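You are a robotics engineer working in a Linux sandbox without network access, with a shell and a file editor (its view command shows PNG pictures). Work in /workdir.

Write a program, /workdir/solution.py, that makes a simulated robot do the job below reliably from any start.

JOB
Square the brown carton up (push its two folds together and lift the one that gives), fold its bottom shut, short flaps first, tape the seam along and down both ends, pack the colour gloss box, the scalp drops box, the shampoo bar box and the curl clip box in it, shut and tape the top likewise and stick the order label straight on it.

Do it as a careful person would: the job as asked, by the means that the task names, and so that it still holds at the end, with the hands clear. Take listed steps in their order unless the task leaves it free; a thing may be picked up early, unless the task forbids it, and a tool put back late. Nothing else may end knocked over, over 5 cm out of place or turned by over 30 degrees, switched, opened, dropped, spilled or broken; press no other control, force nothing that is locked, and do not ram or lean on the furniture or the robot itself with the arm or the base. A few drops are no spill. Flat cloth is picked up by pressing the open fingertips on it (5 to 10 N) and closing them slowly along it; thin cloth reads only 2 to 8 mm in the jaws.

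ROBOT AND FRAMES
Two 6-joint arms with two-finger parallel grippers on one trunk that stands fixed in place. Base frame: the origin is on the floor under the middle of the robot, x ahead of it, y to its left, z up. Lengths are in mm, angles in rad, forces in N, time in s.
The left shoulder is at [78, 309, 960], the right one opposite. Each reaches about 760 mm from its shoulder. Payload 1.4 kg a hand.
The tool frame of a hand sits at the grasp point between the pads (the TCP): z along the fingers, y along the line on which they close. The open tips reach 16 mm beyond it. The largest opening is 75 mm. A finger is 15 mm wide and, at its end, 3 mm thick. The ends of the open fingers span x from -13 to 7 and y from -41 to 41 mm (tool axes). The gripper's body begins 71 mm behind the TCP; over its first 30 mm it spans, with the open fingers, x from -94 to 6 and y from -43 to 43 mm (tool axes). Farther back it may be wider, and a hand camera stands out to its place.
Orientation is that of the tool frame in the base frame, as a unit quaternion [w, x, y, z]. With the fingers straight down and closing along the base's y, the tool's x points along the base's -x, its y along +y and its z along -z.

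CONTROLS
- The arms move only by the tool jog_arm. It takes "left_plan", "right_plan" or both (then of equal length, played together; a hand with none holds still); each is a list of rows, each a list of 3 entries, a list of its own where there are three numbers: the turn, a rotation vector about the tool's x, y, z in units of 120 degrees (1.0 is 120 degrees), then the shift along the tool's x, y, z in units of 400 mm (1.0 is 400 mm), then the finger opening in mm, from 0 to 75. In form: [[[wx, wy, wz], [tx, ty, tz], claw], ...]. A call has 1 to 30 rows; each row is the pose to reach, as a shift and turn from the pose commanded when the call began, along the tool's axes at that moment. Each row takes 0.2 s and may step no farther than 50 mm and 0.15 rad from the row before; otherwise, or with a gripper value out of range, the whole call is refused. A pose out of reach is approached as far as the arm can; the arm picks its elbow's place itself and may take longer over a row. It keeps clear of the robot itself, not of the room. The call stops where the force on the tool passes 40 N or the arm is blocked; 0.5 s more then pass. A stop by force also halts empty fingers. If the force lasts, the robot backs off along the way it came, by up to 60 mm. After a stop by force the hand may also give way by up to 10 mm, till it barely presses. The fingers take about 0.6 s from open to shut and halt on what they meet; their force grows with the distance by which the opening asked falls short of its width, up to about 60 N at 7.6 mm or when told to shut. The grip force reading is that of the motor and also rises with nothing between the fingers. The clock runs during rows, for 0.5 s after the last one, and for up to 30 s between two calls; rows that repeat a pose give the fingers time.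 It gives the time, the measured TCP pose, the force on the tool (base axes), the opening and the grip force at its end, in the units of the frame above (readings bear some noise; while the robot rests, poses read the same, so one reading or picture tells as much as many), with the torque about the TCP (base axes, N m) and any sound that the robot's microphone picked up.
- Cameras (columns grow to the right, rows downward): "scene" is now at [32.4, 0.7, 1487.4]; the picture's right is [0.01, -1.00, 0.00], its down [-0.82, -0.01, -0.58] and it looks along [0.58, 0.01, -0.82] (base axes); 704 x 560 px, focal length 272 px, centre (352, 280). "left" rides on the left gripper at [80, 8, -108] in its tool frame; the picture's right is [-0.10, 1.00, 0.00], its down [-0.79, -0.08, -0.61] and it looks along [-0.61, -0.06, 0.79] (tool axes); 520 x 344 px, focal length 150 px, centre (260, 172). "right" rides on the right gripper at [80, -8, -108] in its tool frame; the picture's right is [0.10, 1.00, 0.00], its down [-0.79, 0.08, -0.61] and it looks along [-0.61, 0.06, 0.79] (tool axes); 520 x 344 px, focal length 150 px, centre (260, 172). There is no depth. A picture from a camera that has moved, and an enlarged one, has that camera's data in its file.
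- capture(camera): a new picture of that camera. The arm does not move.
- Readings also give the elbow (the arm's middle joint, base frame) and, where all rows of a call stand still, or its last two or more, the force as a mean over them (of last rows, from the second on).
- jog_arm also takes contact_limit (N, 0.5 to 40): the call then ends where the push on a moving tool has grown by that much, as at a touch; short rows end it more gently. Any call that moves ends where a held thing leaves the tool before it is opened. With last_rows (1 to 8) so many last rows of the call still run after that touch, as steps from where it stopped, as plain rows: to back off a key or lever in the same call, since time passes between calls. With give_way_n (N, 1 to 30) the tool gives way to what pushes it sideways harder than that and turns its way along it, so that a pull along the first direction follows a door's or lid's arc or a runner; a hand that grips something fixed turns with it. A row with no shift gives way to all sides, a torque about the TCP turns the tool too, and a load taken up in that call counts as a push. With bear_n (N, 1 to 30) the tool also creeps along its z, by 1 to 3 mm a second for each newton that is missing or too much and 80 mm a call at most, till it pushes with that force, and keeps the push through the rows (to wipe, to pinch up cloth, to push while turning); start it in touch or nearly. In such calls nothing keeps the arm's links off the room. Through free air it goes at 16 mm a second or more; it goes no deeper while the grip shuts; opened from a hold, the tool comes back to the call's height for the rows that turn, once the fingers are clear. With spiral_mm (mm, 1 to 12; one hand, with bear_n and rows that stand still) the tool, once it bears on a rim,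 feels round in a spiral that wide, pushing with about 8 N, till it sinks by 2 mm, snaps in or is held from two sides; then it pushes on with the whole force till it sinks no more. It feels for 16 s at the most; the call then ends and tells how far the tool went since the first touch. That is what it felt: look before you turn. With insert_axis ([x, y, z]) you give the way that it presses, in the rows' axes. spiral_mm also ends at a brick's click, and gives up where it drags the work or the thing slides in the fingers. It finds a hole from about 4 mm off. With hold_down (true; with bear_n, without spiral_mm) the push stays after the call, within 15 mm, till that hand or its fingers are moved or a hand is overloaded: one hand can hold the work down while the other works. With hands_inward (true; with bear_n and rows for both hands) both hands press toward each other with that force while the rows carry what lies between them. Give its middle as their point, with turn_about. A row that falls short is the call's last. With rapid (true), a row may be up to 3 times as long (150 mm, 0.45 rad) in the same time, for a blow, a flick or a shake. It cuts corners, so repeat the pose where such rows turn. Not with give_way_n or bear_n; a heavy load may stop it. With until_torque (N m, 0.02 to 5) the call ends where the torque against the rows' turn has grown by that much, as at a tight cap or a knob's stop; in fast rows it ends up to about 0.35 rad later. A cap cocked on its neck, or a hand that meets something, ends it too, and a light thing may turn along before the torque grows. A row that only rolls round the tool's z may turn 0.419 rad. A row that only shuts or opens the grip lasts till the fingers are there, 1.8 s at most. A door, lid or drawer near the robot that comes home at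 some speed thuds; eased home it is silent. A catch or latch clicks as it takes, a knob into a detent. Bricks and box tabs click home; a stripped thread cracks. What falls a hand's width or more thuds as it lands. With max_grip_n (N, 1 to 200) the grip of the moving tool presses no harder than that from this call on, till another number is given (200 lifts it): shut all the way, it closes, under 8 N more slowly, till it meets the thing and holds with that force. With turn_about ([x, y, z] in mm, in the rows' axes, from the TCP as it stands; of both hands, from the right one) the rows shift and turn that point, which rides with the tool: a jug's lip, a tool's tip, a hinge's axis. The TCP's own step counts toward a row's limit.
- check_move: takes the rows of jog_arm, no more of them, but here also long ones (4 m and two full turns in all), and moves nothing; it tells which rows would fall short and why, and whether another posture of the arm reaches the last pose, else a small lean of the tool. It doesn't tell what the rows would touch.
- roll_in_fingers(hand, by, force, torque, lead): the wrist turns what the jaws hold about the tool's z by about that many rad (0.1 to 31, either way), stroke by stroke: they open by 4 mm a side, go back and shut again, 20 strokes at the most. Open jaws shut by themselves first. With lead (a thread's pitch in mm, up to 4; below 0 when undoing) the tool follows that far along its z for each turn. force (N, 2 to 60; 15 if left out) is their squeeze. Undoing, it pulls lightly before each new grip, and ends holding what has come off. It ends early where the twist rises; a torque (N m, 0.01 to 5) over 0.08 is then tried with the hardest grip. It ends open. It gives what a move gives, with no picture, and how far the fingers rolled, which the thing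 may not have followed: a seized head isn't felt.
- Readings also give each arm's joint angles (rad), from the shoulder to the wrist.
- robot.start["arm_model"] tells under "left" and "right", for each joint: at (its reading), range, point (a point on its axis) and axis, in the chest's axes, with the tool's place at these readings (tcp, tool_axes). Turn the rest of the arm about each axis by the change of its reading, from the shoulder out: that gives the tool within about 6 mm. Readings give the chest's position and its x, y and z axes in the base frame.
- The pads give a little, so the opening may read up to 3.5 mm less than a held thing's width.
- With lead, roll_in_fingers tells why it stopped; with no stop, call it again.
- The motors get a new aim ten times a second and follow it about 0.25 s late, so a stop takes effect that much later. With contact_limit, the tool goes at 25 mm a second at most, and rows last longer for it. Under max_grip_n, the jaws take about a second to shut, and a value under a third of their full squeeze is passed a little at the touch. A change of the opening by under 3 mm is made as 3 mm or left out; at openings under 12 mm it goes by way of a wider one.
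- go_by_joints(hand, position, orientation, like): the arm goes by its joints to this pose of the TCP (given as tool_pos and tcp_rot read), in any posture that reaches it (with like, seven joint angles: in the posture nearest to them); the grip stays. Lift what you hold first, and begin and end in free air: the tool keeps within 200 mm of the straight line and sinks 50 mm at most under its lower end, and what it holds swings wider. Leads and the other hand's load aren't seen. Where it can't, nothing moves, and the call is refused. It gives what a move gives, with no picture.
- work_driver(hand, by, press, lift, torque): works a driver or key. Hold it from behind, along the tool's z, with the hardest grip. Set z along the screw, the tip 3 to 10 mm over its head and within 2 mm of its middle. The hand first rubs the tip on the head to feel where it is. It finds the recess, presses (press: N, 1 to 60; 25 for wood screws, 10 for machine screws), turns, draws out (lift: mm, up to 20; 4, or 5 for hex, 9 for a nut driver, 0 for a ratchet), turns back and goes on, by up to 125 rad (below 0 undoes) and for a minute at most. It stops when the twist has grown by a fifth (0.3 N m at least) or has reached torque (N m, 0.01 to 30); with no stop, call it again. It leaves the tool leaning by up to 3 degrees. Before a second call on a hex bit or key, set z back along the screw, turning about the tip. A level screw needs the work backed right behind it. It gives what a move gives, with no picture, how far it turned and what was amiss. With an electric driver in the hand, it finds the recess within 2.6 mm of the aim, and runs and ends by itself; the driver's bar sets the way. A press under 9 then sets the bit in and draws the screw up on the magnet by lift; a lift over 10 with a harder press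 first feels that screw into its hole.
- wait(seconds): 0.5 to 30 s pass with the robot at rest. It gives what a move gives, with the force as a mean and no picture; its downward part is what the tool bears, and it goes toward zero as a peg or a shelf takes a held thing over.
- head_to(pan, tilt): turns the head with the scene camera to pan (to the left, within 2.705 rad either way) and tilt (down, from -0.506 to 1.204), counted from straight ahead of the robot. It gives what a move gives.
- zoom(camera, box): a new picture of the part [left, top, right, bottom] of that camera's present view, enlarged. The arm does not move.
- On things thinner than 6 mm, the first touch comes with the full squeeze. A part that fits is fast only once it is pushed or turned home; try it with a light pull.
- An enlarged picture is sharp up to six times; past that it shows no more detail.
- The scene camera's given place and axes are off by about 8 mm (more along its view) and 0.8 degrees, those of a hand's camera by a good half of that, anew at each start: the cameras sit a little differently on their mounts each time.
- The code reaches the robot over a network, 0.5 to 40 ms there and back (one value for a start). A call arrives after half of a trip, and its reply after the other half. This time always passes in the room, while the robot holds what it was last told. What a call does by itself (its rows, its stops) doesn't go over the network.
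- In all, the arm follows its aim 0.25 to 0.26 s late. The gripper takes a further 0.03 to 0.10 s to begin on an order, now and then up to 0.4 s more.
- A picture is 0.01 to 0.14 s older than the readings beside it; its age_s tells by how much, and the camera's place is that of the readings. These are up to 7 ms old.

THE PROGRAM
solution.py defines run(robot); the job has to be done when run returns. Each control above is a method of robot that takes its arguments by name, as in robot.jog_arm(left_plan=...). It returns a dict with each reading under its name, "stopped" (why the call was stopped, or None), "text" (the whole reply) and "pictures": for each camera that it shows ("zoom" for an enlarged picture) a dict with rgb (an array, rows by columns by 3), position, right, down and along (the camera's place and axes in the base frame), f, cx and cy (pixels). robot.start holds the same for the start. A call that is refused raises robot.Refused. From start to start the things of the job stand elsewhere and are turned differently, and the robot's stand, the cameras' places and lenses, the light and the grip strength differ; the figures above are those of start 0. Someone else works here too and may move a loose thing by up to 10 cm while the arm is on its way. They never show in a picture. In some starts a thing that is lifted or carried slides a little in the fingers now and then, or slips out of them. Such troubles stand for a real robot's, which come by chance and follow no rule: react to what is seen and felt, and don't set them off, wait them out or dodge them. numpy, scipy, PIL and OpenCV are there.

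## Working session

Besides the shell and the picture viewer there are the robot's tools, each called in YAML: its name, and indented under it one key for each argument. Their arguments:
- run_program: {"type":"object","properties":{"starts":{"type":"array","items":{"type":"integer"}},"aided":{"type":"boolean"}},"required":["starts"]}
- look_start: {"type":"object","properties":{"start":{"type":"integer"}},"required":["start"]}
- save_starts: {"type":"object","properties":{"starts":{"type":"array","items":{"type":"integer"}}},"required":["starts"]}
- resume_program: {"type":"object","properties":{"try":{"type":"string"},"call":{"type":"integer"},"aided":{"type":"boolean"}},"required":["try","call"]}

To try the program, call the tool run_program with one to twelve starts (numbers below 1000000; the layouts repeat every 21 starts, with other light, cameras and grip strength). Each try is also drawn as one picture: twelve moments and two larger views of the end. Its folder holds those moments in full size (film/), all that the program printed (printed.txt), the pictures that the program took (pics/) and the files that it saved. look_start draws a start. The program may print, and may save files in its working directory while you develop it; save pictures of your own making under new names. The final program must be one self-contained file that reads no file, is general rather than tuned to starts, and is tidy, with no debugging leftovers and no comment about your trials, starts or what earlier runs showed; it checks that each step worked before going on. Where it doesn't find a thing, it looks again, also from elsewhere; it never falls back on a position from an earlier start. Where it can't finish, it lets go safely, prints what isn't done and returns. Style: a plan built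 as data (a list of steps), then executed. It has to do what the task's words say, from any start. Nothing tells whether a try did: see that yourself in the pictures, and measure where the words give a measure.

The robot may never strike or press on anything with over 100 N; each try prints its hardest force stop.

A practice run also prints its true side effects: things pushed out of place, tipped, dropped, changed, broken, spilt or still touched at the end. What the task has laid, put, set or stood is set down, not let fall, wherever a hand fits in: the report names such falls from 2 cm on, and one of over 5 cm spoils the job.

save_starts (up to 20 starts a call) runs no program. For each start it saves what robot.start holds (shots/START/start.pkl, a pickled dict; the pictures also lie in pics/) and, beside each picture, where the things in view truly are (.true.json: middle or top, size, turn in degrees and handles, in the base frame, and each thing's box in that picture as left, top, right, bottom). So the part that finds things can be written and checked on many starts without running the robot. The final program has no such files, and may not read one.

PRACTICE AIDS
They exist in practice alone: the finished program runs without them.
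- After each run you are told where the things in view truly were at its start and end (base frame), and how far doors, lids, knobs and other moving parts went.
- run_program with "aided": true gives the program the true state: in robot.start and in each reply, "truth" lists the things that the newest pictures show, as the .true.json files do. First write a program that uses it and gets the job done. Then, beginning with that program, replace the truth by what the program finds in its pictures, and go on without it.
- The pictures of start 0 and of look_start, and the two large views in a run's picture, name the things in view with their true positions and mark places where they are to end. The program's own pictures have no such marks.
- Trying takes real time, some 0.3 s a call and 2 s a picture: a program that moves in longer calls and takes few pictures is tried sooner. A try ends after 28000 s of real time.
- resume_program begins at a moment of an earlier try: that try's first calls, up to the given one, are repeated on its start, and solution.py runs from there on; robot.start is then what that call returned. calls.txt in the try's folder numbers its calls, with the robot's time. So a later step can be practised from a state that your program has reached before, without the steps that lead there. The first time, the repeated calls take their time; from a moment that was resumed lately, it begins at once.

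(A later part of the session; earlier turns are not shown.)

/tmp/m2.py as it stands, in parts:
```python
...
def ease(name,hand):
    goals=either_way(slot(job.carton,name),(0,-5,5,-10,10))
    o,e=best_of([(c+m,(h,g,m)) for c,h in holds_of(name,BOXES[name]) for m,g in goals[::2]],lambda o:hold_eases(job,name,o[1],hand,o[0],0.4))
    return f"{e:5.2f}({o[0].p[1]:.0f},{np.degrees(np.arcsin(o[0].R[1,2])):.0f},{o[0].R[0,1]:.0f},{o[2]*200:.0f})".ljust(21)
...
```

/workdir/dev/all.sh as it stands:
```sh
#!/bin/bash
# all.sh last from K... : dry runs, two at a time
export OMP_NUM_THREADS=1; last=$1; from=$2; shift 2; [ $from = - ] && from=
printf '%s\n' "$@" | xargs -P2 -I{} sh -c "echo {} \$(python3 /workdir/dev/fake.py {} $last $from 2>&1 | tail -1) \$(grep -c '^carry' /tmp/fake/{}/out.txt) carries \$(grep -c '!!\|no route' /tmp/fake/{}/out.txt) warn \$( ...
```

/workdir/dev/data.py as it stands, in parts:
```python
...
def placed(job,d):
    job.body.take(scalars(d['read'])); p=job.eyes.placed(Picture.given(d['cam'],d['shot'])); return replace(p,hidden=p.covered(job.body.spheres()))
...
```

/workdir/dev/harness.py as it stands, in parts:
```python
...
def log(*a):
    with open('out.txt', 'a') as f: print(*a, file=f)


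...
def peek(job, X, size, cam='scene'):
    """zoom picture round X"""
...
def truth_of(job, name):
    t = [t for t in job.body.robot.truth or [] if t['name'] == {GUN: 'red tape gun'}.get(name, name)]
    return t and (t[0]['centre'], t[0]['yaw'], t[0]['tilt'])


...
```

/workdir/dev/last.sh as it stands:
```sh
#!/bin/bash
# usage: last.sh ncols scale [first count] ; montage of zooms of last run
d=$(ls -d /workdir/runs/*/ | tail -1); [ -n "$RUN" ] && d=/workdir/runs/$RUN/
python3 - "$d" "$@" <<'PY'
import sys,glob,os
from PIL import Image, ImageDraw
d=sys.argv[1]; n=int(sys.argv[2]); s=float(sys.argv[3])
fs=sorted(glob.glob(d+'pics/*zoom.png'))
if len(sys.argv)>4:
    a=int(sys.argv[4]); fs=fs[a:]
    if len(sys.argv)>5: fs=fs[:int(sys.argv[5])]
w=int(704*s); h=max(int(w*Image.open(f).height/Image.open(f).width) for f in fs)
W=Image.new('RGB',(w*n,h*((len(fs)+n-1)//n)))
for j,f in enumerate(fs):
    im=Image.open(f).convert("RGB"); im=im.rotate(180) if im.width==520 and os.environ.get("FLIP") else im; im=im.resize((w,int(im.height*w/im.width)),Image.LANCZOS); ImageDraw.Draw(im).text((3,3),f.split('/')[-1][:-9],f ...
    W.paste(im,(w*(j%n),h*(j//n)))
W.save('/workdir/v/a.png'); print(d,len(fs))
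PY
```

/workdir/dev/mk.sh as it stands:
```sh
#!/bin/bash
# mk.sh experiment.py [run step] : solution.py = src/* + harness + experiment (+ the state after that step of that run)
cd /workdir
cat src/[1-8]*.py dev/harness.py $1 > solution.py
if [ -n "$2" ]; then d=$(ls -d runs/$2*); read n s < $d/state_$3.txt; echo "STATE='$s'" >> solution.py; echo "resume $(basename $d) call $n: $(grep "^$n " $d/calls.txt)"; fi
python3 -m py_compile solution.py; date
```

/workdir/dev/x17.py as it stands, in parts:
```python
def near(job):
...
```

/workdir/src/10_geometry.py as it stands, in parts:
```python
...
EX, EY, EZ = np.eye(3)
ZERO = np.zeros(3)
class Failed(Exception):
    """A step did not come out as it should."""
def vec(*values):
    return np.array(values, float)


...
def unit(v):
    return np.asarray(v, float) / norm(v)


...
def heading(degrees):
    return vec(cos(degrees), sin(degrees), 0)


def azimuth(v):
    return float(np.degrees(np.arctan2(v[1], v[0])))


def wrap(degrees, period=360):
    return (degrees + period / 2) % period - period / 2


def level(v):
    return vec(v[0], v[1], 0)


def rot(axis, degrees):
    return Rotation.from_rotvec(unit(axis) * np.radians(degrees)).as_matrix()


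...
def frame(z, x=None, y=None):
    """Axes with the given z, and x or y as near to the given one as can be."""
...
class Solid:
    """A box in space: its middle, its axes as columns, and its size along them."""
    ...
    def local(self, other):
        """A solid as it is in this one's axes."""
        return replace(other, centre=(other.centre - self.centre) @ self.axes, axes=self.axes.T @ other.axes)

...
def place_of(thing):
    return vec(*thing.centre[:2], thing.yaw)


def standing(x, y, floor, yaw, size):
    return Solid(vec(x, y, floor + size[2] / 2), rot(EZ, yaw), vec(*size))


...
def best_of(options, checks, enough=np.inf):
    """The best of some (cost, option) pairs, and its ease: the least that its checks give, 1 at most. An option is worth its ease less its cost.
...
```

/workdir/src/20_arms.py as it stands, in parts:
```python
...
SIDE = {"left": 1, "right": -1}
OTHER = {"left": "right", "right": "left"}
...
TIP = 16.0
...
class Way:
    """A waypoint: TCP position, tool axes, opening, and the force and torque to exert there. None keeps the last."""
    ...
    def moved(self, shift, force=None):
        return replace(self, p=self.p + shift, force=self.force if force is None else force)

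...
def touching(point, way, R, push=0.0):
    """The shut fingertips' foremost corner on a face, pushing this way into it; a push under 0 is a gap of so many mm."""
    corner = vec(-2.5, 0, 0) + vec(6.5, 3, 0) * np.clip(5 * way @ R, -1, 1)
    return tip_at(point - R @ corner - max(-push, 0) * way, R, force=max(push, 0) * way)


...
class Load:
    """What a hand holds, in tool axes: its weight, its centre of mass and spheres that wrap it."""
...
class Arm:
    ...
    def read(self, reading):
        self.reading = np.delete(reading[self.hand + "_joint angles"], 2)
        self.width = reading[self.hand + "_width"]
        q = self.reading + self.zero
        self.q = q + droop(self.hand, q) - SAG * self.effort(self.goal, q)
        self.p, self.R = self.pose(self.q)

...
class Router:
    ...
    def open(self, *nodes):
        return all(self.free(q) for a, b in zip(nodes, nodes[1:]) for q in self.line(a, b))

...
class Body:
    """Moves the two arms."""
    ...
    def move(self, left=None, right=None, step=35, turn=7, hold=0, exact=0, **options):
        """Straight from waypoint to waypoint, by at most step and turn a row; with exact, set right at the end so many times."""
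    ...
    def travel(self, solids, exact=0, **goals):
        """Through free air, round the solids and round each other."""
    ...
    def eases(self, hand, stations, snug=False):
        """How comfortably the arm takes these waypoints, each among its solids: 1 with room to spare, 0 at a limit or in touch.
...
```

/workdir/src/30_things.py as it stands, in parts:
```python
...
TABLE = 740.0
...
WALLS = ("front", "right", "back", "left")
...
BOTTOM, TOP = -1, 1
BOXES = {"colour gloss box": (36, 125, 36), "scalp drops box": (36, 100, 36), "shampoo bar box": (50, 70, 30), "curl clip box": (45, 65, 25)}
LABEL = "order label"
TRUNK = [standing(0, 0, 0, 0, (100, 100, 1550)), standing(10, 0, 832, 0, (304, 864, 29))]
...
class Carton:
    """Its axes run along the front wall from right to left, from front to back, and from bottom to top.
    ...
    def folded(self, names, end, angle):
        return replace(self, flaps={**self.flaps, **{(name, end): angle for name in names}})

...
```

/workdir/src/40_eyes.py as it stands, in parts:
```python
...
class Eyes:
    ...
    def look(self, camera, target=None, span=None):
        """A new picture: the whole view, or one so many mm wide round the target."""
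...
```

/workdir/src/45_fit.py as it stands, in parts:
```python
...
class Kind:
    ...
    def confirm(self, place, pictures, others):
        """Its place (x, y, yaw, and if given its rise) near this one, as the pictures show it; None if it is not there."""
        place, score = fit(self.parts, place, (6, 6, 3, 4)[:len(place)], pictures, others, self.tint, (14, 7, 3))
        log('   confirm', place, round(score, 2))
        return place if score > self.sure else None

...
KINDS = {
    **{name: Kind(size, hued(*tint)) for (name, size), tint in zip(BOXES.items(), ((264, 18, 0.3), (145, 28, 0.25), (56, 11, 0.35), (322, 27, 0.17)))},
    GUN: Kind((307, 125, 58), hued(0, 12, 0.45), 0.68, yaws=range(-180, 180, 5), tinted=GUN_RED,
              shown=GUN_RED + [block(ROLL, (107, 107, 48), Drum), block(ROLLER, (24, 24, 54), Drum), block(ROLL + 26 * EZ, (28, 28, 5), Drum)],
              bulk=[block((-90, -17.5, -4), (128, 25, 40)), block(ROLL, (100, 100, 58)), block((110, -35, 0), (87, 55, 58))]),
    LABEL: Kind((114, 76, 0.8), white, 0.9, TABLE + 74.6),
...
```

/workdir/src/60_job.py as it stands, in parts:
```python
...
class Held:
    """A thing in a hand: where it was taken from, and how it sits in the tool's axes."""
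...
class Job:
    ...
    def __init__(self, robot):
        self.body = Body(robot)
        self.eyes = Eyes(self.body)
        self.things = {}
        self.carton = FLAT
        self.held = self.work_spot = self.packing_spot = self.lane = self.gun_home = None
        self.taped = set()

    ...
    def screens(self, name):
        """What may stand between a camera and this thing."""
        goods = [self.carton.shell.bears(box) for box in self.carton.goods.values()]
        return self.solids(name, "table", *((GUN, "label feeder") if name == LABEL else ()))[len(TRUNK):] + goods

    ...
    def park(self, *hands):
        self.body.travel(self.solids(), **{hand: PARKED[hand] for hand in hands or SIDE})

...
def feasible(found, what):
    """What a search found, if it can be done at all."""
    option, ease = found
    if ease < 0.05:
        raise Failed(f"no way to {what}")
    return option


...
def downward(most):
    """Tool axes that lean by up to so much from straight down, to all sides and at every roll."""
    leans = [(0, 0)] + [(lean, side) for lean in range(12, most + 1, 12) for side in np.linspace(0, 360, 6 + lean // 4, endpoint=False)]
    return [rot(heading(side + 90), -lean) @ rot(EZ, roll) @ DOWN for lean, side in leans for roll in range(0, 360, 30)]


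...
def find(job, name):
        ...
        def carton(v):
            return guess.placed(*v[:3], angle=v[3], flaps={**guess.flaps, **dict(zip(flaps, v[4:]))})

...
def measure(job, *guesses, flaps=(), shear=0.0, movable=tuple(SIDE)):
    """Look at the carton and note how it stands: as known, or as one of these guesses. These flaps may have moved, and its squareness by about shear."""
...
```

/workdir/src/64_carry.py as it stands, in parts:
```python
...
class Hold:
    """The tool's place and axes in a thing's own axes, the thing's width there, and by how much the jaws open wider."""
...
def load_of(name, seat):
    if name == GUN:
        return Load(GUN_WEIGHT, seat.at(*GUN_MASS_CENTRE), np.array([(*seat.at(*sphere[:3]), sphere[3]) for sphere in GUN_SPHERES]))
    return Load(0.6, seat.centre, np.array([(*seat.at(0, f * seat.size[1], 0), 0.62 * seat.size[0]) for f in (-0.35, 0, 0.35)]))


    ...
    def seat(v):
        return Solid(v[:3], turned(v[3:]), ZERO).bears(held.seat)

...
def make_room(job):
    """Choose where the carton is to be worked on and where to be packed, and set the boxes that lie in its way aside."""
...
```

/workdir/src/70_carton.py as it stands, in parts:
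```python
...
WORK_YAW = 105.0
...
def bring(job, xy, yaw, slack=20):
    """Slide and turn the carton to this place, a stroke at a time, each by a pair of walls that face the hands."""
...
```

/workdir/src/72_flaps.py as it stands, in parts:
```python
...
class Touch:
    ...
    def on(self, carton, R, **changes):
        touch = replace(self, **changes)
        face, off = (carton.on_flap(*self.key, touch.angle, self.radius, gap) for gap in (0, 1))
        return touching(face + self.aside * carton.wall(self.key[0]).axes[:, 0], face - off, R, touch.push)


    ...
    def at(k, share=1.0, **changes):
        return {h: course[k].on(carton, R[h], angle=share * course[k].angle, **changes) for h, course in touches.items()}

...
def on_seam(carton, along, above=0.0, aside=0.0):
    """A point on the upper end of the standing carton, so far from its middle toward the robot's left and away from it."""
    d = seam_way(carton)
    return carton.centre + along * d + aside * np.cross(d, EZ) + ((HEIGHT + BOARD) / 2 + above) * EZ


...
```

resume_program:
  try: "079_start12"
  call: 982
  aided: true

```text
start 12: the program ran to its end; ended at 1982 s after 45 calls; force stops 0; side effects: po label is still touched; picture: runs/082_start12/film.png
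truly, at the start (base frame, mm): brown carton middle [440.0, -145.0, 742.0], turned -90.0 degrees; colour gloss box middle [359.0, 245.0, 758.0], turned 14.0 degrees; brown carton inside top [398.0, -145.0, 818.0], turned -90.0 degrees; scalp drops box middle [491.0, 96.0, 758.0], turned 84.0 degrees; shampoo bar box middle [310.0, 81.0, 755.0], turned -53.0 degrees; curl clip box middle [533.0, 201.0, 752.0], turned -28.0 degrees; order label middle [590.0, 80.0, 815.0], turned -90.0 degrees; brown carton left bottom flap middle [358.0, -110.0, 748.0], turned to 0.0 degrees (shut 90.0, open 0.0); brown carton front bottom flap middle [354.0, -145.0, 742.0], turned to 0.0 degrees (shut 90.0, open 0.0); brown carton left wall middle [440.0, -110.0, 748.0], turned to 2.0 degrees (shut 90.0, open 0.0); brown carton back bottom flap middle [354.0, -295.0, 751.0], turned to 0.0 degrees (shut 90.0, open 0.0); brown carton left top flap middle [522.0, -110.0, 748.0], turned to 0.0 degrees (shut 90.0, open 0.0); brown carton front top flap middle [526.0, -145.0, 742.0], turned to 0.0 degrees (shut 90.0, open 0.0); brown carton back wall middle [440.0, -295.0, 751.0], turned to 178.0 degrees (shut 90.0, open 0.0); brown carton back top flap middle [526.0, -295.0, 751.0], turned to 0.0 degrees (shut 90.0, open 0.0); label feeder middle [616.0, 80.0, 777.0], turned -90.0 degrees
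truly, at the end (base frame, mm): brown carton middle [380.0, -216.0, 790.0], turned 144.0 degrees; order label middle [529.0, 85.0, 873.0], turned -90.0 degrees; label feeder middle [616.0, 80.0, 777.0], turned -90.0 degrees; brown carton back wall middle [467.0, -89.0, 790.0], turned to 91.5 degrees (shut 90.0, open 0.0); brown carton back top flap middle [445.0, -120.0, 838.0], turned to 90.3 degrees (shut 90.0, open 0.0); brown carton right top flap middle [364.0, -108.0, 833.0], turned to 92.0 degrees (shut 90.0, open 0.0); brown carton right wall middle [333.0, -87.0, 790.0], turned to 88.6 degrees (shut 90.0, open 0.0); brown carton front top flap middle [403.0, -185.0, 838.0], turned to 90.3 degrees (shut 90.0, open 0.0); brown carton left wall middle [514.0, -218.0, 790.0], turned to 88.6 degrees (shut 90.0, open 0.0); red tape gun middle [453.0, -531.0, 769.0], turned 29.0 degrees
truly, parts that move: brown carton left bottom flap turns from 90 (shut) to 0 (open) degrees: 0 at the start, 0 to 89.7 on the way, 89.7 at the end; brown carton front bottom flap turns from 90 (shut) to 0 (open) degrees: 0 at the start, 0 to 0 on the way, 0 at the end; brown carton left wall turns from 90 (shut) to 0 (open) degrees: 2 at the start, 2 to 88.6 on the way, 88.6 at the end; brown carton back bottom flap turns from 90 (shut) to 0 (open) degrees: 0 at the start, 0 to 90.1 on the way, 90 at the end; brown carton left top flap turns from 90 (shut) to 0 (open) degrees: 0 at the start, 0 to 105.1 on the way, 90 at the end; brown carton front top flap turns from 90 (shut) to 0 (open) degrees: 0 at the start, 0 to 90.3 on the way, 90.3 at the end; brown carton back wall turns from 90 (shut) to 0 (open) degrees: 178 at the start, 91.4 to 178 on the way, 91.5 at the end; brown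 carton back top flap turns from 90 (shut) to 0 (open) degrees: 0 at the start, -0.3 to 90.4 on the way, 90.3 at the end
```

```bash
cd /workdir && grep -v "^aim\|confirm\| near " runs/082_start12/out.txt | cut -c1-220 | tail -16; dev/last.sh 4 0.45 -9 9
```

```text
cwd /workdir/runs/082_start12 ['2.54 times; it has an f, cx and cy of its own', 'arm_model', 'chest axes', 'chest position', 'head pan, tilt', 'left_elbow', 'left_force', 'left_grasp_force', 'left_joint angles', 'left_tc
  seen #983 [ 419.7 -150.5  789.8] psi=-75.7 ang=88.5 fb=90 ft=90 rb=90 rt=90 bb=90 bt=90 lb=90 lt=90 s=[0.49, 0.49] moved=[0. 0.] 0.0
  TRUE  #983 [ 424. -151.  790.] psi=-75.6 ang=88.5 lt=90 bt=90 bb=90 ft=90 rt=92 up=[-0. -0.] n=9
  seen #999 [ 419.1 -152.1  789.8] psi=-35.6 ang=88.7 fb=90 ft=90 rb=90 rt=90 bb=90 bt=90 lb=90 lt=90 s=[0.49, 0.49] moved=[ 0.7 -2.1] 0.1
  TRUE  #999 [ 423.6 -152.5  790. ] psi=-35.9 ang=88.5 lt=90 ft=90 bt=90 bb=90 rt=92 up=[ 0. -0.] n=10
LABEL left [-54.6  37.4   0. ] [0.5, -0.87, 0.0] [-0.87, -0.5, 0.0] label [584.5  81.9  -0.3] carton [ 419.1 -152.1  -35.6] goal [ 440.1 -122.9  -35.6] 0.49
  round #1011 t=1970.6 l tip=[537.6 104.2 814.5] e=[-0.4 -1.5 -0.5] re=[ 0.1 -0.3 -0.1] w=26.0
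  LAB round [([590.0, 80.0, 815.0], -90.0, 0, [76.0, 114.0, 0.0], [814.0, 816.0])] tip [537.6 104.2 814.5] w 26.0
  shut #1016 t=1973.8 l tip=[537.9 105.9 811.9] e=[-0.1  0.1 -3.1] re=[0.1 0.6 0.2] w=0.1
  LAB shut [([590.0, 80.0, 816.0], -90.0, 1, [76.0, 114.0, 0.0], [815.0, 816.0])] tip [538.2 105.8 812.8] w 0.1
  peel #1020 t=1977.5 l tip=[518.7 106.5 836.5] e=[ 0.6  0.7 -3.4] re=[0.1 0.6 0.2] w=0.1
  LAB peel [([570.0, 82.0, 829.0], -90.0, 15, [76.0, 114.0, 0.0], [815.0, 844.0])] tip [518.7 106.5 836.5] w 0.1
  lift #1024 t=1980.9 l tip=[479.7 106.7 884.1] e=[ 1.7  0.7 -0.9] re=[ 0.  -0.1  0.3] w=0.1
  LAB lift [([529.0, 85.0, 873.0], -90.0, 19, [76.0, 114.0, 0.0], [854.0, 892.0])] tip [479.7 106.7 884.1] w 0.1
== try done #1027 t=1982.0 cpu=6.7
/workdir/runs/082_start12/ 9
```

View /workdir/v/a.png

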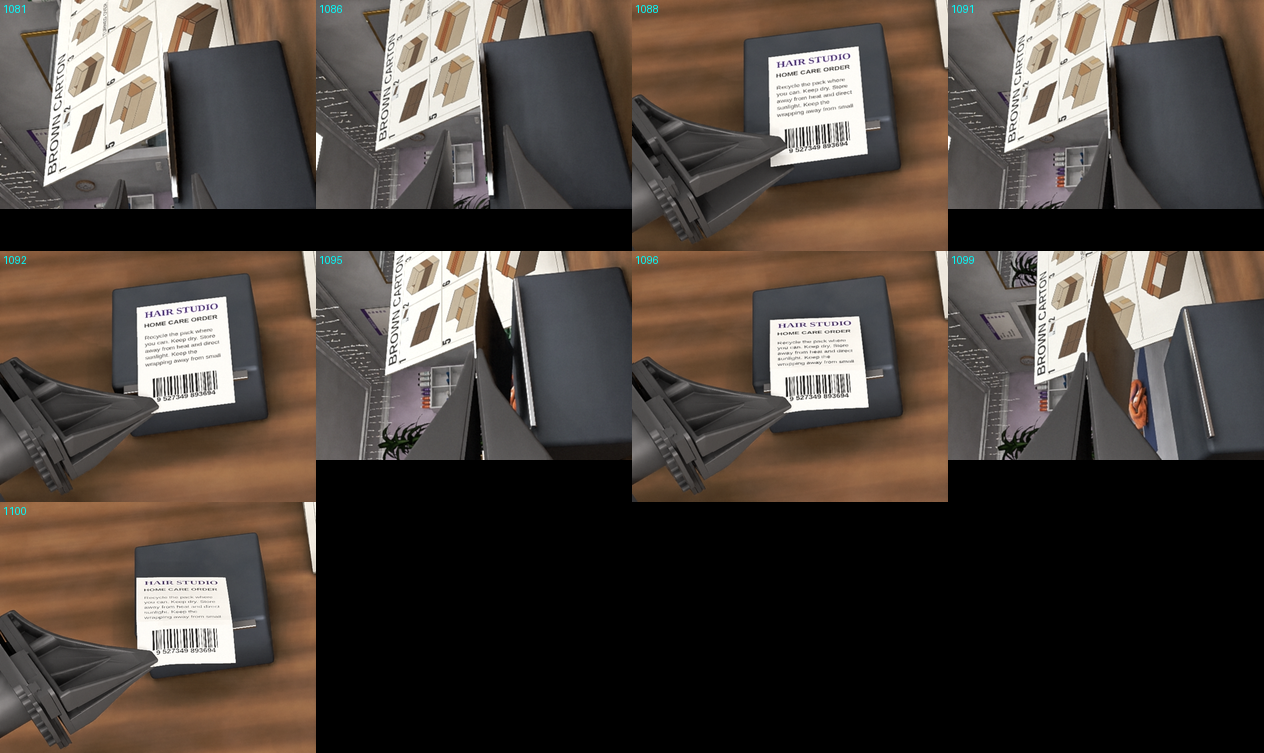

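```bash
cd /workdir && cat > dev/x23.py <<'E'
def lab(job, tag):
    peek(job, job.goal.centre, 260)
    log('  LAB', tag, [ (t['centre'],t['yaw'],t['tilt']) for t in job.body.robot.truth if t['name'] in (LABEL,'brown carton')], 'tip', job.body.left.tip, 'w', job.body.left.width)
def laying(job):
    body=job.body; goal=job.goal; arm=body.left
    way=job.held.at(goal); x=goal.axes[:,0]
    log('goal', goal.centre, goal.yaw)
    job.travel(exact=2, shun=[standing(*goal.centre[:2],TABLE,goal.yaw,(300,200,150))], left=way.moved(75*EZ+7*x))
    body.move(left=way.moved(45*EZ+7*x), step=8, exact=2, tag='above'); lab(job,'45'); job.eyes.look('left', goal.centre, 200)
    for h,a in ((30,7),(18,3),(7,-2)):
        body.move(left=way.moved(h*EZ+a*x), step=4, exact=1, tag='low'); lab(job,str(h)); job.eyes.look('left', goal.centre, 200)
    body.move(left=replace(arm.goal,grip=14.0), hold=4, tag='open'); lab(job,'open'); job.eyes.look('left', goal.centre, 200)
    body.move(left=arm.goal.moved(-35*arm.goal.R[:,2]), step=4, hold=1, tag='out'); lab(job,'out'); job.eyes.look('left', goal.centre, 200)
STEPS=[('try',laying),('lay',laying)]
E
dev/mk.sh dev/x23.py 082_start12 try
```

```text
resume 082_start12 call 1027: 1027 1982.1 s zoom
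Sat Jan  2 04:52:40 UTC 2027
```

resume_program:
  try: "082_start12"
  call: 1027
  aided: true

```text
start 12: the program ran to its end; ended at 2008 s after 30 calls; force stops 0; side effects: none; picture: runs/083_start12/film.png
truly, at the start (base frame, mm): brown carton middle [440.0, -145.0, 742.0], turned -90.0 degrees; colour gloss box middle [359.0, 245.0, 758.0], turned 14.0 degrees; brown carton inside top [398.0, -145.0, 818.0], turned -90.0 degrees; scalp drops box middle [491.0, 96.0, 758.0], turned 84.0 degrees; shampoo bar box middle [310.0, 81.0, 755.0], turned -53.0 degrees; curl clip box middle [533.0, 201.0, 752.0], turned -28.0 degrees; order label middle [590.0, 80.0, 815.0], turned -90.0 degrees; brown carton left bottom flap middle [358.0, -110.0, 748.0], turned to 0.0 degrees (shut 90.0, open 0.0); brown carton front bottom flap middle [354.0, -145.0, 742.0], turned to 0.0 degrees (shut 90.0, open 0.0); brown carton left wall middle [440.0, -110.0, 748.0], turned to 2.0 degrees (shut 90.0, open 0.0); brown carton back bottom flap middle [354.0, -295.0, 751.0], turned to 0.0 degrees (shut 90.0, open 0.0); brown carton left top flap middle [522.0, -110.0, 748.0], turned to 0.0 degrees (shut 90.0, open 0.0); brown carton front top flap middle [526.0, -145.0, 742.0], turned to 0.0 degrees (shut 90.0, open 0.0); brown carton back wall middle [440.0, -295.0, 751.0], turned to 178.0 degrees (shut 90.0, open 0.0); brown carton back top flap middle [526.0, -295.0, 751.0], turned to 0.0 degrees (shut 90.0, open 0.0); label feeder middle [616.0, 80.0, 777.0], turned -90.0 degrees
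truly, at the end (base frame, mm): brown carton middle [380.0, -215.0, 790.0], turned 144.0 degrees; scalp drops box middle [447.0, -198.0, 765.0], turned 52.0 degrees; order label middle [448.0, -101.0, 841.0], turned -125.0 degrees; brown carton back top flap middle [445.0, -119.0, 838.0], turned to 90.2 degrees (shut 90.0, open 0.0); brown carton back wall middle [467.0, -88.0, 790.0], turned to 91.5 degrees (shut 90.0, open 0.0); brown carton right top flap middle [364.0, -108.0, 833.0], turned to 92.0 degrees (shut 90.0, open 0.0); brown carton right wall middle [333.0, -86.0, 790.0], turned to 88.5 degrees (shut 90.0, open 0.0); brown carton front top flap middle [402.0, -184.0, 838.0], turned to 90.3 degrees (shut 90.0, open 0.0); brown carton left wall middle [514.0, -217.0, 790.0], turned to 88.5 degrees (shut 90.0, open 0.0); label feeder middle [616.0, 80.0, 777.0], turned -90.0 degrees; red tape gun middle [453.0, -531.0, 769.0], turned 29.0 degrees; carton leaflet middle [769.0, -240.0, 873.0], turned -90.0 degrees
truly, parts that move: brown carton left bottom flap turns from 90 (shut) to 0 (open) degrees: 0 at the start, 0 to 0 on the way, 0 at the end; brown carton front bottom flap turns from 90 (shut) to 0 (open) degrees: 0 at the start, 0 to 90 on the way, 90 at the end; brown carton left wall turns from 90 (shut) to 0 (open) degrees: 2 at the start, 2 to 88.6 on the way, 88.5 at the end; brown carton back bottom flap turns from 90 (shut) to 0 (open) degrees: 0 at the start, 0 to 0 on the way, 0 at the end; brown carton left top flap turns from 90 (shut) to 0 (open) degrees: 0 at the start, 0 to 90 on the way, 90 at the end; brown carton front top flap turns from 90 (shut) to 0 (open) degrees: 0 at the start, 0 to 90.3 on the way, 90.3 at the end; brown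 carton back wall turns from 90 (shut) to 0 (open) degrees: 178 at the start, 91.5 to 178 on the way, 91.5 at the end; brown carton back top flap turns from 90 (shut) to 0 (open) degrees: 0 at the start, 0 to 90.3 on the way, 90.2 at the end
```

```bash
cd /workdir && grep -v "^aim\|confirm\| near \|cwd" runs/083_start12/out.txt | cut -c1-220 | tail -16; dev/last.sh 4 0.45 -12 12
```

```text
goal [ 440.1 -122.9  840. ] -35.61699414227035
  above #1033 t=1991.1 l tip=[421.8 -80.8 881.9] e=[-0.1 -0.1 -0.9] re=[-0.2 -0.4  0. ] w=0.1
  LAB 45 [([380.0, -216.0, 790.0], 144.0, 90), ([452.0, -123.0, 870.0], -125.0, 21)] tip [421.8 -80.8 881.9] w 0.1
  low #1037 t=1994.0 l tip=[421.4 -81.8 867.6] e=[-0.5 -1.1 -0.2] re=[ 0.3  0.5 -0.1] w=0.1
  LAB 30 [([380.0, -216.0, 790.0], 144.0, 90), ([452.0, -125.0, 858.0], -125.0, 19)] tip [421.4 -81.8 867.6] w 0.1
  low #1042 t=1998.0 l tip=[418.7 -78.4 856.3] e=[ 0.1 -0.   0.5] re=[-0.1 -0.4 -0. ] w=0.1
  LAB 18 [([380.0, -216.0, 790.0], 144.0, 90), ([449.0, -125.0, 852.0], -125.0, 13)] tip [418.7 -78.4 856.3] w 0.1
  low #1046 t=2000.9 l tip=[414.4 -75.3 844.6] e=[-0.2  0.2 -0.3] re=[-0.3 -0.   0.1] w=0.1
  LAB 7 [([380.0, -216.0, 790.0], 144.0, 90), ([444.0, -124.0, 844.0], -125.0, 7)] tip [414.4 -75.3 844.6] w 0.1
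  open #1050 t=2003.6 l tip=[414.5 -75.4 850.7] e=[-0.   0.   5.7] re=[-0.5 -0.2 -0.3] w=13.9
  LAB open [([380.0, -216.0, 790.0], 144.0, 90), ([444.0, -124.0, 844.0], -126.0, 7)] tip [414.5 -75.4 850.7] w 13.9
  out #1054 t=2007.3 l tip=[418.4 -42.8 845.1] e=[ 0.4 -2.2  0.2] re=[ 0.2 -0.1  0.5] w=14.1
  LAB out [([380.0, -215.0, 790.0], 144.0, 90), ([448.0, -101.0, 841.0], -125.0, 2)] tip [418.4 -42.8 845.1] w 14.1
== lay done #1057 t=2008.4 cpu=0.3
/workdir/runs/083_start12/ 12
```

View /workdir/v/a.png

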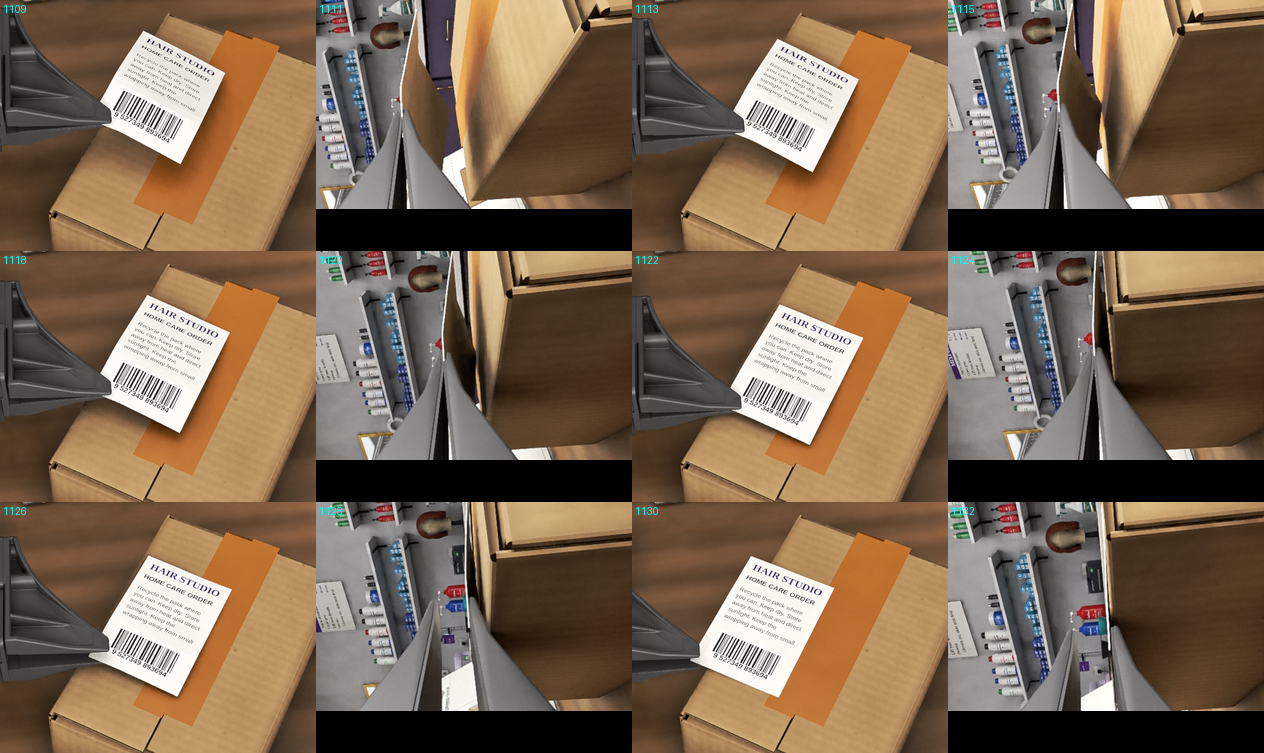

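```bash
cd /workdir && cat > src/78_label.py <<'E'


# ---------------------------------------------------------------- labelling

PINCH = vec(-42, 23, 0)
PITCHES = (0, 10, 20, 30)


def label_holds():
    """The ways to take the label by its faces, at a corner that stands off the feeder."""
    axes = [(side, frame(heading(-side * slant), y=up * EZ)) for side, slant, up in product((1, -1), (0, 15, 30, 45, 60), (1, -1))]
    return [Hold(PINCH * (1, side, 1) - R @ vec(-3, 0, TIP), R, 0, 28) for side, R in axes]


def pitched(label, pitch):
    """The label as it would point if it did not bend, with the held end pitched down so much."""
    axes = label.axes @ rot(EY, pitch)
    return Solid(label.at(PINCH[0], 0, 0) - PINCH[0] * axes[:, 0], axes, label.size)


def label_places(carton, hold):
    """The label along the seam on either long flap, with the held corner at the carton's edge."""
    ways = unit(level(carton.along)) * [[1], [-1]]
    return [Solid(on_seam(carton, 0, 0.5) + 36 * np.sign(hold.p[1]) * np.cross(EZ, x), frame(EZ, x=x), vec(*KINDS[LABEL].size)) for x in ways]


def best_laying(job, hand, hold, carton):
    """The label's place on this carton and its pitch with which this hold lays it most easily; and the ease."""
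    solids = job.solids("carton", LABEL) + carton.solids()
    return best_of([(pitch / 150, (place, pitch)) for place in label_places(carton, hold) for pitch in PITCHES],
                   lambda option: job.body.eases(hand, [(hold.on(pitched(*option), 0).moved(up * EZ), solids) for up in (8, 70)], True))


def plan_labelling(job):
    """The hand, its hold and pitch at the feeder, and where the carton is to stand; and the ease."""
    label, start, around = job.things[LABEL], job.carton, job.solids("carton", LABEL)
    stands = [(0, start)] + [(0.05 + abs(twist) / 400, start.placed(*job.work_spot, start.yaw + twist)) for twist in (20, 40, 60)]

    def checks(option):
        hand, hold, pitch, there = option
        pick = hold.on(pitched(label, pitch))
        yield from job.body.eases(hand, [(way, around + there.solids()) for way in (pick, pick.moved(-45 * unit(level(pick.R[:, 2]))))], True)
        yield best_laying(job, hand, hold, there)[1]

    return best_of([(cost + pitch / 150, (hand, hold, pitch, there)) for hand, hold, pitch, (cost, there) in product(SIDE, label_holds(), PITCHES, stands)], checks)
E
cat > dev/x22.py <<'E'
def planning(job):
    (hand, hold, pitch, there), ease = plan_labelling(job)
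    (goal,p2),e2=best_laying(job,hand,hold,there)
    log('LABEL', hand, np.sign(hold.p[1]), 'slant', round(azimuth(hold.R[:,2])), 'cam', round(azimuth(hold.R[:,0])), 'pitch', pitch, p2, 'label', place_of(job.things[LABEL]), 'carton', place_of(there), round(ease,2), round(e2,2))
def shortcut(job):
    make_room.__globals__['set_aside']=lambda job,name: job.things.pop(name)
    make_room.__globals__['find']=lambda job,name: None
    for n in BOXES: job.things[n]=job.things[n].moved(vec(0,5000,0))
    make_room(job)
    c=Carton(ZERO,np.eye(3))
    job.carton=c.folded(WALLS,TOP,90).folded(WALLS,BOTTOM,90).placed(*job.work_spot,WORK_YAW)
STEPS=[('survey',survey),('short',shortcut),('plan',planning)]
E
cp dev/x22.py dev/xlabel.py; dev/mk.sh dev/x22.py; dev/all.sh - - $(seq 0 20) >/dev/null; for k in $(seq 0 20); do echo $k $(grep "LABEL\|Error\|== plan" /tmp/fake/$k/out.txt | sed 's/== plan done.*cpu/cpu/'); done
```

```text
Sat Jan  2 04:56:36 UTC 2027
0 LABEL left 1.0 slant -15 cam -105 pitch 20 30 label [734.9 89.1 12.4] carton [ 480.1 -150. 105. ] 1.0 1.0 cpu=0.6
1 LABEL left -1.0 slant 15 cam 105 pitch 10 30 label [637.4 176.9 6.2] carton [ 418.3 -150. 105. ] 0.98 1.0 cpu=0.4
2 LABEL right 1.0 slant -15 cam 75 pitch 0 30 label [607.5 120. 4.4] carton [ 417.6 -150. 105. ] 0.84 1.0 cpu=0.9
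3 LABEL left -1.0 slant 15 cam 105 pitch 10 30 label [668.4 136.5 -8.1] carton [ 426.8 -150. 105. ] 1.0 1.0 cpu=0.3
4 LABEL right 1.0 slant -15 cam 75 pitch 0 30 label [577.9 134.7 9. ] carton [ 418.7 -150. 105. ] 0.84 1.0 cpu=0.9
5 LABEL left 1.0 slant -30 cam -120 pitch 20 20 label [677.9 30. 0.1] carton [ 424.7 -150. 105. ] 1.0 1.0 cpu=0.6
6 LABEL left 1.0 slant 0 cam -90 pitch 10 30 label [701.5 74.9 -32.5] carton [ 425.8 -150. 105. ] 1.0 1.0 cpu=0.2
7 LABEL left -1.0 slant 30 cam 120 pitch 10 30 label [621.8 126.8 -19.8] carton [ 420.7 -150. 105. ] 0.96 1.0 cpu=0.6
8 LABEL left -1.0 slant 15 cam 105 pitch 10 30 label [709.4 129.5 -10.6] carton [ 436.4 -150. 105. ] 1.0 1.0 cpu=0.3
9 LABEL left 1.0 slant 0 cam -90 pitch 20 30 label [676.3 80.2 -0.9] carton [ 426.1 -150. 105. ] 1.0 1.0 cpu=0.6
10 LABEL left 1.0 slant -45 cam -135 pitch 20 10 label [599.3 -15.8 5.4] carton [ 406.4 -160. 125. ] 0.98 0.98 cpu=1.8
11 LABEL right 1.0 slant -15 cam -105 pitch 10 30 label [579.6 31. 0.2] carton [ 418.2 -150. 165. ] 1.0 1.0 cpu=1.8
12 LABEL left 1.0 slant -15 cam -105 pitch 20 30 label [586.4 82.4 0.1] carton [ 420. -150. 105.] 1.0 1.0 cpu=0.7
13 LABEL left 1.0 slant -15 cam -105 pitch 30 30 label [591.3 39.9 -2.6] carton [ 420. -150. 105.] 1.0 1.0 cpu=1.0
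14 LABEL left -1.0 slant 30 cam -60 pitch 10 30 label [706.4 126.2 -4.2] carton [ 427.6 -150. 105. ] 1.0 1.0 cpu=0.3
15 LABEL left 1.0 slant -30 cam 60 pitch 10 30 label [656.5 55.6 21.4] carton [ 419.7 -150. 145. ] 1.0 1.0 cpu=1.4
16 LABEL left 1.0 slant -15 cam -105 pitch 20 30 label [663.5 37.1 -5. ] carton [ 419.1 -150. 105. ] 1.0 1.0 cpu=0.6
17 LABEL left -1.0 slant 30 cam 120 pitch 10 30 label [617.3 175.3 -8.8] carton [ 418.8 -150. 105. ] 1.0 1.0 cpu=0.3
18 LABEL left 1.0 slant -15 cam -105 pitch 10 30 label [703.3 62.5 -8.5] carton [ 432.4 -150. 105. ] 0.99 1.0 cpu=0.4
19 LABEL right 1.0 slant -15 cam -105 pitch 10 30 label [609.7 68.9 10.9] carton [ 419.3 -150. 165. ] 1.0 1.0 cpu=1.8
20 LABEL left 1.0 slant -15 cam -105 pitch 20 30 label [692.8 104.5 5.6] carton [ 429.8 -150. 105. ] 1.0 1.0 cpu=0.6
```

```bash
cd /workdir && cat >> src/78_label.py <<'E'


def take_label(job):
    body, label = job.body, find(job, LABEL)
    hand, hold, pitch, there = feasible(plan_labelling(job), "take the label")
    log('LABEL', hand, np.sign(hold.p[1]), 'slant', round(azimuth(hold.R[:,2])), 'cam', round(azimuth(hold.R[:,0])), 'pitch', pitch)
    bring(job, there.centre[:2], there.yaw, 30)
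    pick = hold.on(pitched(label, pitch))
    job.travel(exact=1, **{hand: pick.moved(-45 * unit(level(pick.R[:, 2])))})
    body.move(**{hand: pick}, step=10, exact=2, tag='round')
    body.move(**{hand: Way(grip=0.0)}, hold=6, tag='shut')
    body.move(**{hand: [Way(pick.p + label.axes @ shift) for shift in (vec(-20, 0, 30), vec(-50, 0, 110))]}, step=6, tag='peel')
    if KINDS[LABEL].confirm(place_of(label), [job.eyes.look("scene", label.centre, 300)], job.screens(LABEL)) is not None:
        raise Failed("the label is still on the feeder")
    job.held, job.label_hold = Held(LABEL, hand, label, Solid(pick.p, pick.R, ZERO).local(pitched(label, pitch))), hold
    body.arms[hand].load = load_of(LABEL, job.held.seat)
    del job.things[LABEL]


def label_on_carton(job, near, sure):
    """The label as the head sees it on the carton near this place; None if it is not there."""
    kind = replace(KINDS[LABEL], foot=near.centre[2], sure=sure)
    found = kind.confirm(place_of(near), [job.eyes.look("scene", near.centre, 300)], [])
    log('   label', near.centre, round(near.yaw, 1), found, truth_of(job, LABEL), truth_of(job, 'brown carton'))
    return None if found is None else kind.at(*found)


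def plan_pressing(job, hand, points):
    """The tool axes with which a hand presses on these points, clear of the other hand; and the ease."""
    other, solids = job.body.arms[OTHER[hand]], job.solids()

    def stations(h, R):
        return [(touching(point, -EZ, R), solids) if h == hand else (other.goal, TRUNK) for point in (points[0], points[-1])]

    R, ease = job.aim(stations, {hand: downward(48), other.hand: [other.goal.R]})
    return R.get(hand), ease


def press_on(job, hand, points):
    """Press on one point after the other, and stay on the last."""
    R = feasible(plan_pressing(job, hand, points), "press the label down")
    job.travel(**{hand: touching(points[0], -EZ, R, -35)})
    job.body.move(**{hand: touching(points[0], -EZ, R, -8)}, exact=2, tag='near')
    job.body.move(**{hand: [touching(point, -EZ, R, push) for point in points for push in (-8, 0, 9, 9, 9, 0, -8)][:-2]}, hold=2, tag='pressed')


def lay_label(job):
    """Lay the label on the carton with its free end trailing, set it straight by sight, and let go while the other hand tacks it down."""
    carton = measure(job)
    if job.held is None:
        take_label(job)
        carton = job.carton
    body, hand, hold = job.body, job.held.hand, job.label_hold
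    arm, (goal, pitch) = body.arms[hand], feasible(best_laying(job, hand, hold, carton), "lay the label")
    log('   lay pitch', pitch)

    def at(place, ahead=0, above=6):
        return hold.on(pitched(place, pitch), 0).moved(ahead * place.axes[:, 0] + above * EZ)

    job.travel(exact=1, **{hand: at(goal, 15 + pitch, 65 + pitch)})
    body.move(**{hand: [at(goal, 5 + pitch / 2, 30 + pitch / 2), at(goal)]}, step=5, exact=2, tag='laid')
    aim = goal
    for _ in range(3):
        seen = label_on_carton(job, goal.moved(2 * EZ), 0.6)
        if seen is None or abs(goal.local(seen).centre[1]) < 4 and abs(goal.local(seen).yaw) < 2:
            break
        aim = aim.moved(-goal.local(seen).centre[1] * goal.axes[:, 1], -goal.local(seen).yaw)
        body.move(**{hand: at(aim)}, step=3, turn=2, exact=2)
    press_on(job, OTHER[hand], [goal.at(36, 0, 0)])
    body.move(**{hand: replace(at(aim, above=10), grip=12.0)}, hold=3)
    body.move(**{hand: arm.goal.moved(45 * (EZ / 4 - arm.goal.R[:, 2]))}, step=5, tag='out')
    job.held, job.things[LABEL], arm.load = None, goal, Load()
    body.move(**{OTHER[hand]: body.arms[OTHER[hand]].goal.moved(35 * EZ, ZERO)}, step=12)


def press_label(job):
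    """Press the label down all over, from the tacked end on."""
    job.park()
    carton, label = measure(job), label_on_carton(job, job.things[LABEL], 0.7)
    if label is None:
        raise Failed("the label is not on the carton")
    points = [label.at(along, (-1)**k * aside, 0) for k, along in enumerate(range(48, -49, -16)) for aside in (-27, -9, 9, 27)]
    hand = max(SIDE, key=lambda hand: plan_pressing(job, hand, points)[1])
    press_on(job, hand, points)
    job.body.move(**{hand: job.body.arms[hand].goal.moved(35 * EZ, ZERO)}, step=12)
    job.park()
    carton, label = measure(job), label_on_carton(job, label, 0.7)
    if label is None or abs(wrap(label.yaw - carton.yaw, 180)) > 6:
        raise Failed("the label is not straight on the carton")
E
python3 - <<'E'
p='/workdir/src/64_carry.py'; s=open(p).read()
s=s.replace('''    return Load(0.6, seat.centre''','''    if name == LABEL:
        return Load(0.0, seat.centre, np.array([(*seat.at(x, y, -droop), 18) for x, droop in ((0, 10), (42, 28)) for y in (-22, 22)]))
    return Load(0.6, seat.centre''').replace("-droop), 18) for x, droop in","-sag), 18) for x, sag in")
open(p,'w').write(s)
p='/workdir/src/60_job.py'; s=open(p).read()
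s=s.replace("self.lane = self.gun_home = None","self.lane = self.gun_home = self.label_hold = None")
open(p,'w').write(s)
E
cat > dev/x22.py <<'E'
_mv=Body.move
JOB=[]
def mv(self,*a,**k):
    ok=_mv(self,*a,**k)
    if JOB and k.get('tag') in ('round','shut','peel','pressed','out'):
        peek(JOB[0], self.left.tip if k['tag']!='pressed' else JOB[0].carton.centre+50*EZ, 280)
        log('   LAB', [{a:b for a,b in t.items() if a not in ('box','size','name')} for t in self.robot.truth if t['name']==LABEL])
    return ok
Body.move=mv
def watched(job):
    JOB.append(job); lay_label(job)
STEPS=[('tape3',tape,TOP),('lay',watched),('press',press_label)]
E
dev/mk.sh dev/x22.py 079_start12 tape3
```

```text
resume 079_start12 call 982: 982 1918.7 s zoom
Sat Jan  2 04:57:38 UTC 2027
```

resume_program:
  try: "079_start12"
  call: 982
  aided: true

```text
start 12: the program ran to its end; ended at 1944 s after 18 calls; force stops 0; side effects: po label is still touched; picture: runs/084_start12/film.png
truly, at the start (base frame, mm): brown carton middle [440.0, -145.0, 742.0], turned -90.0 degrees; colour gloss box middle [359.0, 245.0, 758.0], turned 14.0 degrees; brown carton inside top [398.0, -145.0, 818.0], turned -90.0 degrees; scalp drops box middle [491.0, 96.0, 758.0], turned 84.0 degrees; shampoo bar box middle [310.0, 81.0, 755.0], turned -53.0 degrees; curl clip box middle [533.0, 201.0, 752.0], turned -28.0 degrees; order label middle [590.0, 80.0, 815.0], turned -90.0 degrees; brown carton left bottom flap middle [358.0, -110.0, 748.0], turned to 0.0 degrees (shut 90.0, open 0.0); brown carton front bottom flap middle [354.0, -145.0, 742.0], turned to 0.0 degrees (shut 90.0, open 0.0); brown carton left wall middle [440.0, -110.0, 748.0], turned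 to 2.0 degrees (shut 90.0, open 0.0); brown carton back bottom flap middle [354.0, -295.0, 751.0], turned to 0.0 degrees (shut 90.0, open 0.0); brown carton left top flap middle [522.0, -110.0, 748.0], turned to 0.0 degrees (shut 90.0, open 0.0); brown carton front top flap middle [526.0, -145.0, 742.0], turned to 0.0 degrees (shut 90.0, open 0.0); brown carton back wall middle [440.0, -295.0, 751.0], turned to 178.0 degrees (shut 90.0, open 0.0); brown carton back top flap middle [526.0, -295.0, 751.0], turned to 0.0 degrees (shut 90.0, open 0.0); label feeder middle [616.0, 80.0, 777.0], turned -90.0 degrees
truly, at the end (base frame, mm): brown carton middle [350.0, -172.0, 790.0], turned 104.0 degrees; order label middle [534.0, 83.0, 906.0], turned -90.0 degrees; label feeder middle [616.0, 80.0, 777.0], turned -90.0 degrees; brown carton right top flap middle [407.0, -79.0, 833.0], turned to 92.0 degrees (shut 90.0, open 0.0); brown carton right wall middle [396.0, -43.0, 790.0], turned to 88.5 degrees (shut 90.0, open 0.0); brown carton back top flap middle [461.0, -140.0, 838.0], turned to 90.3 degrees (shut 90.0, open 0.0); brown carton back wall middle [498.0, -130.0, 790.0], turned to 91.5 degrees (shut 90.0, open 0.0); brown carton front top flap middle [387.0, -162.0, 838.0], turned to 90.3 degrees (shut 90.0, open 0.0); brown carton left top flap middle [442.0, -222.0, 834.0], turned to 90.0 degrees (shut 90.0, open 0.0); red tape gun middle [453.0, -531.0, 769.0], turned 29.0 degrees; brown carton left wall middle [452.0, -259.0, 790.0], turned to 88.5 degrees (shut 90.0, open 0.0)
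truly, parts that move: brown carton left bottom flap turns from 90 (shut) to 0 (open) degrees: 0 at the start, 0 to 89.7 on the way, 89.7 at the end; brown carton front bottom flap turns from 90 (shut) to 0 (open) degrees: 0 at the start, 0 to 90 on the way, 90 at the end; brown carton left wall turns from 90 (shut) to 0 (open) degrees: 2 at the start, 2 to 88.5 on the way, 88.5 at the end; brown carton back bottom flap turns from 90 (shut) to 0 (open) degrees: 0 at the start, 0 to 0 on the way, 0 at the end; brown carton left top flap turns from 90 (shut) to 0 (open) degrees: 0 at the start, 0 to 90 on the way, 90 at the end; brown carton front top flap turns from 90 (shut) to 0 (open) degrees: 0 at the start, 0 to 90.3 on the way, 90.3 at the end; brown carton back wall turns from 90 (shut) to 0 (open) degrees: 178 at the start, 91.5 to 178 on the way, 91.5 at the end; brown carton back top flap turns from 90 (shut) to 0 (open) degrees: 0 at the start, 0 to 90.3 on the way, 90.3 at the end
failed in lay
```

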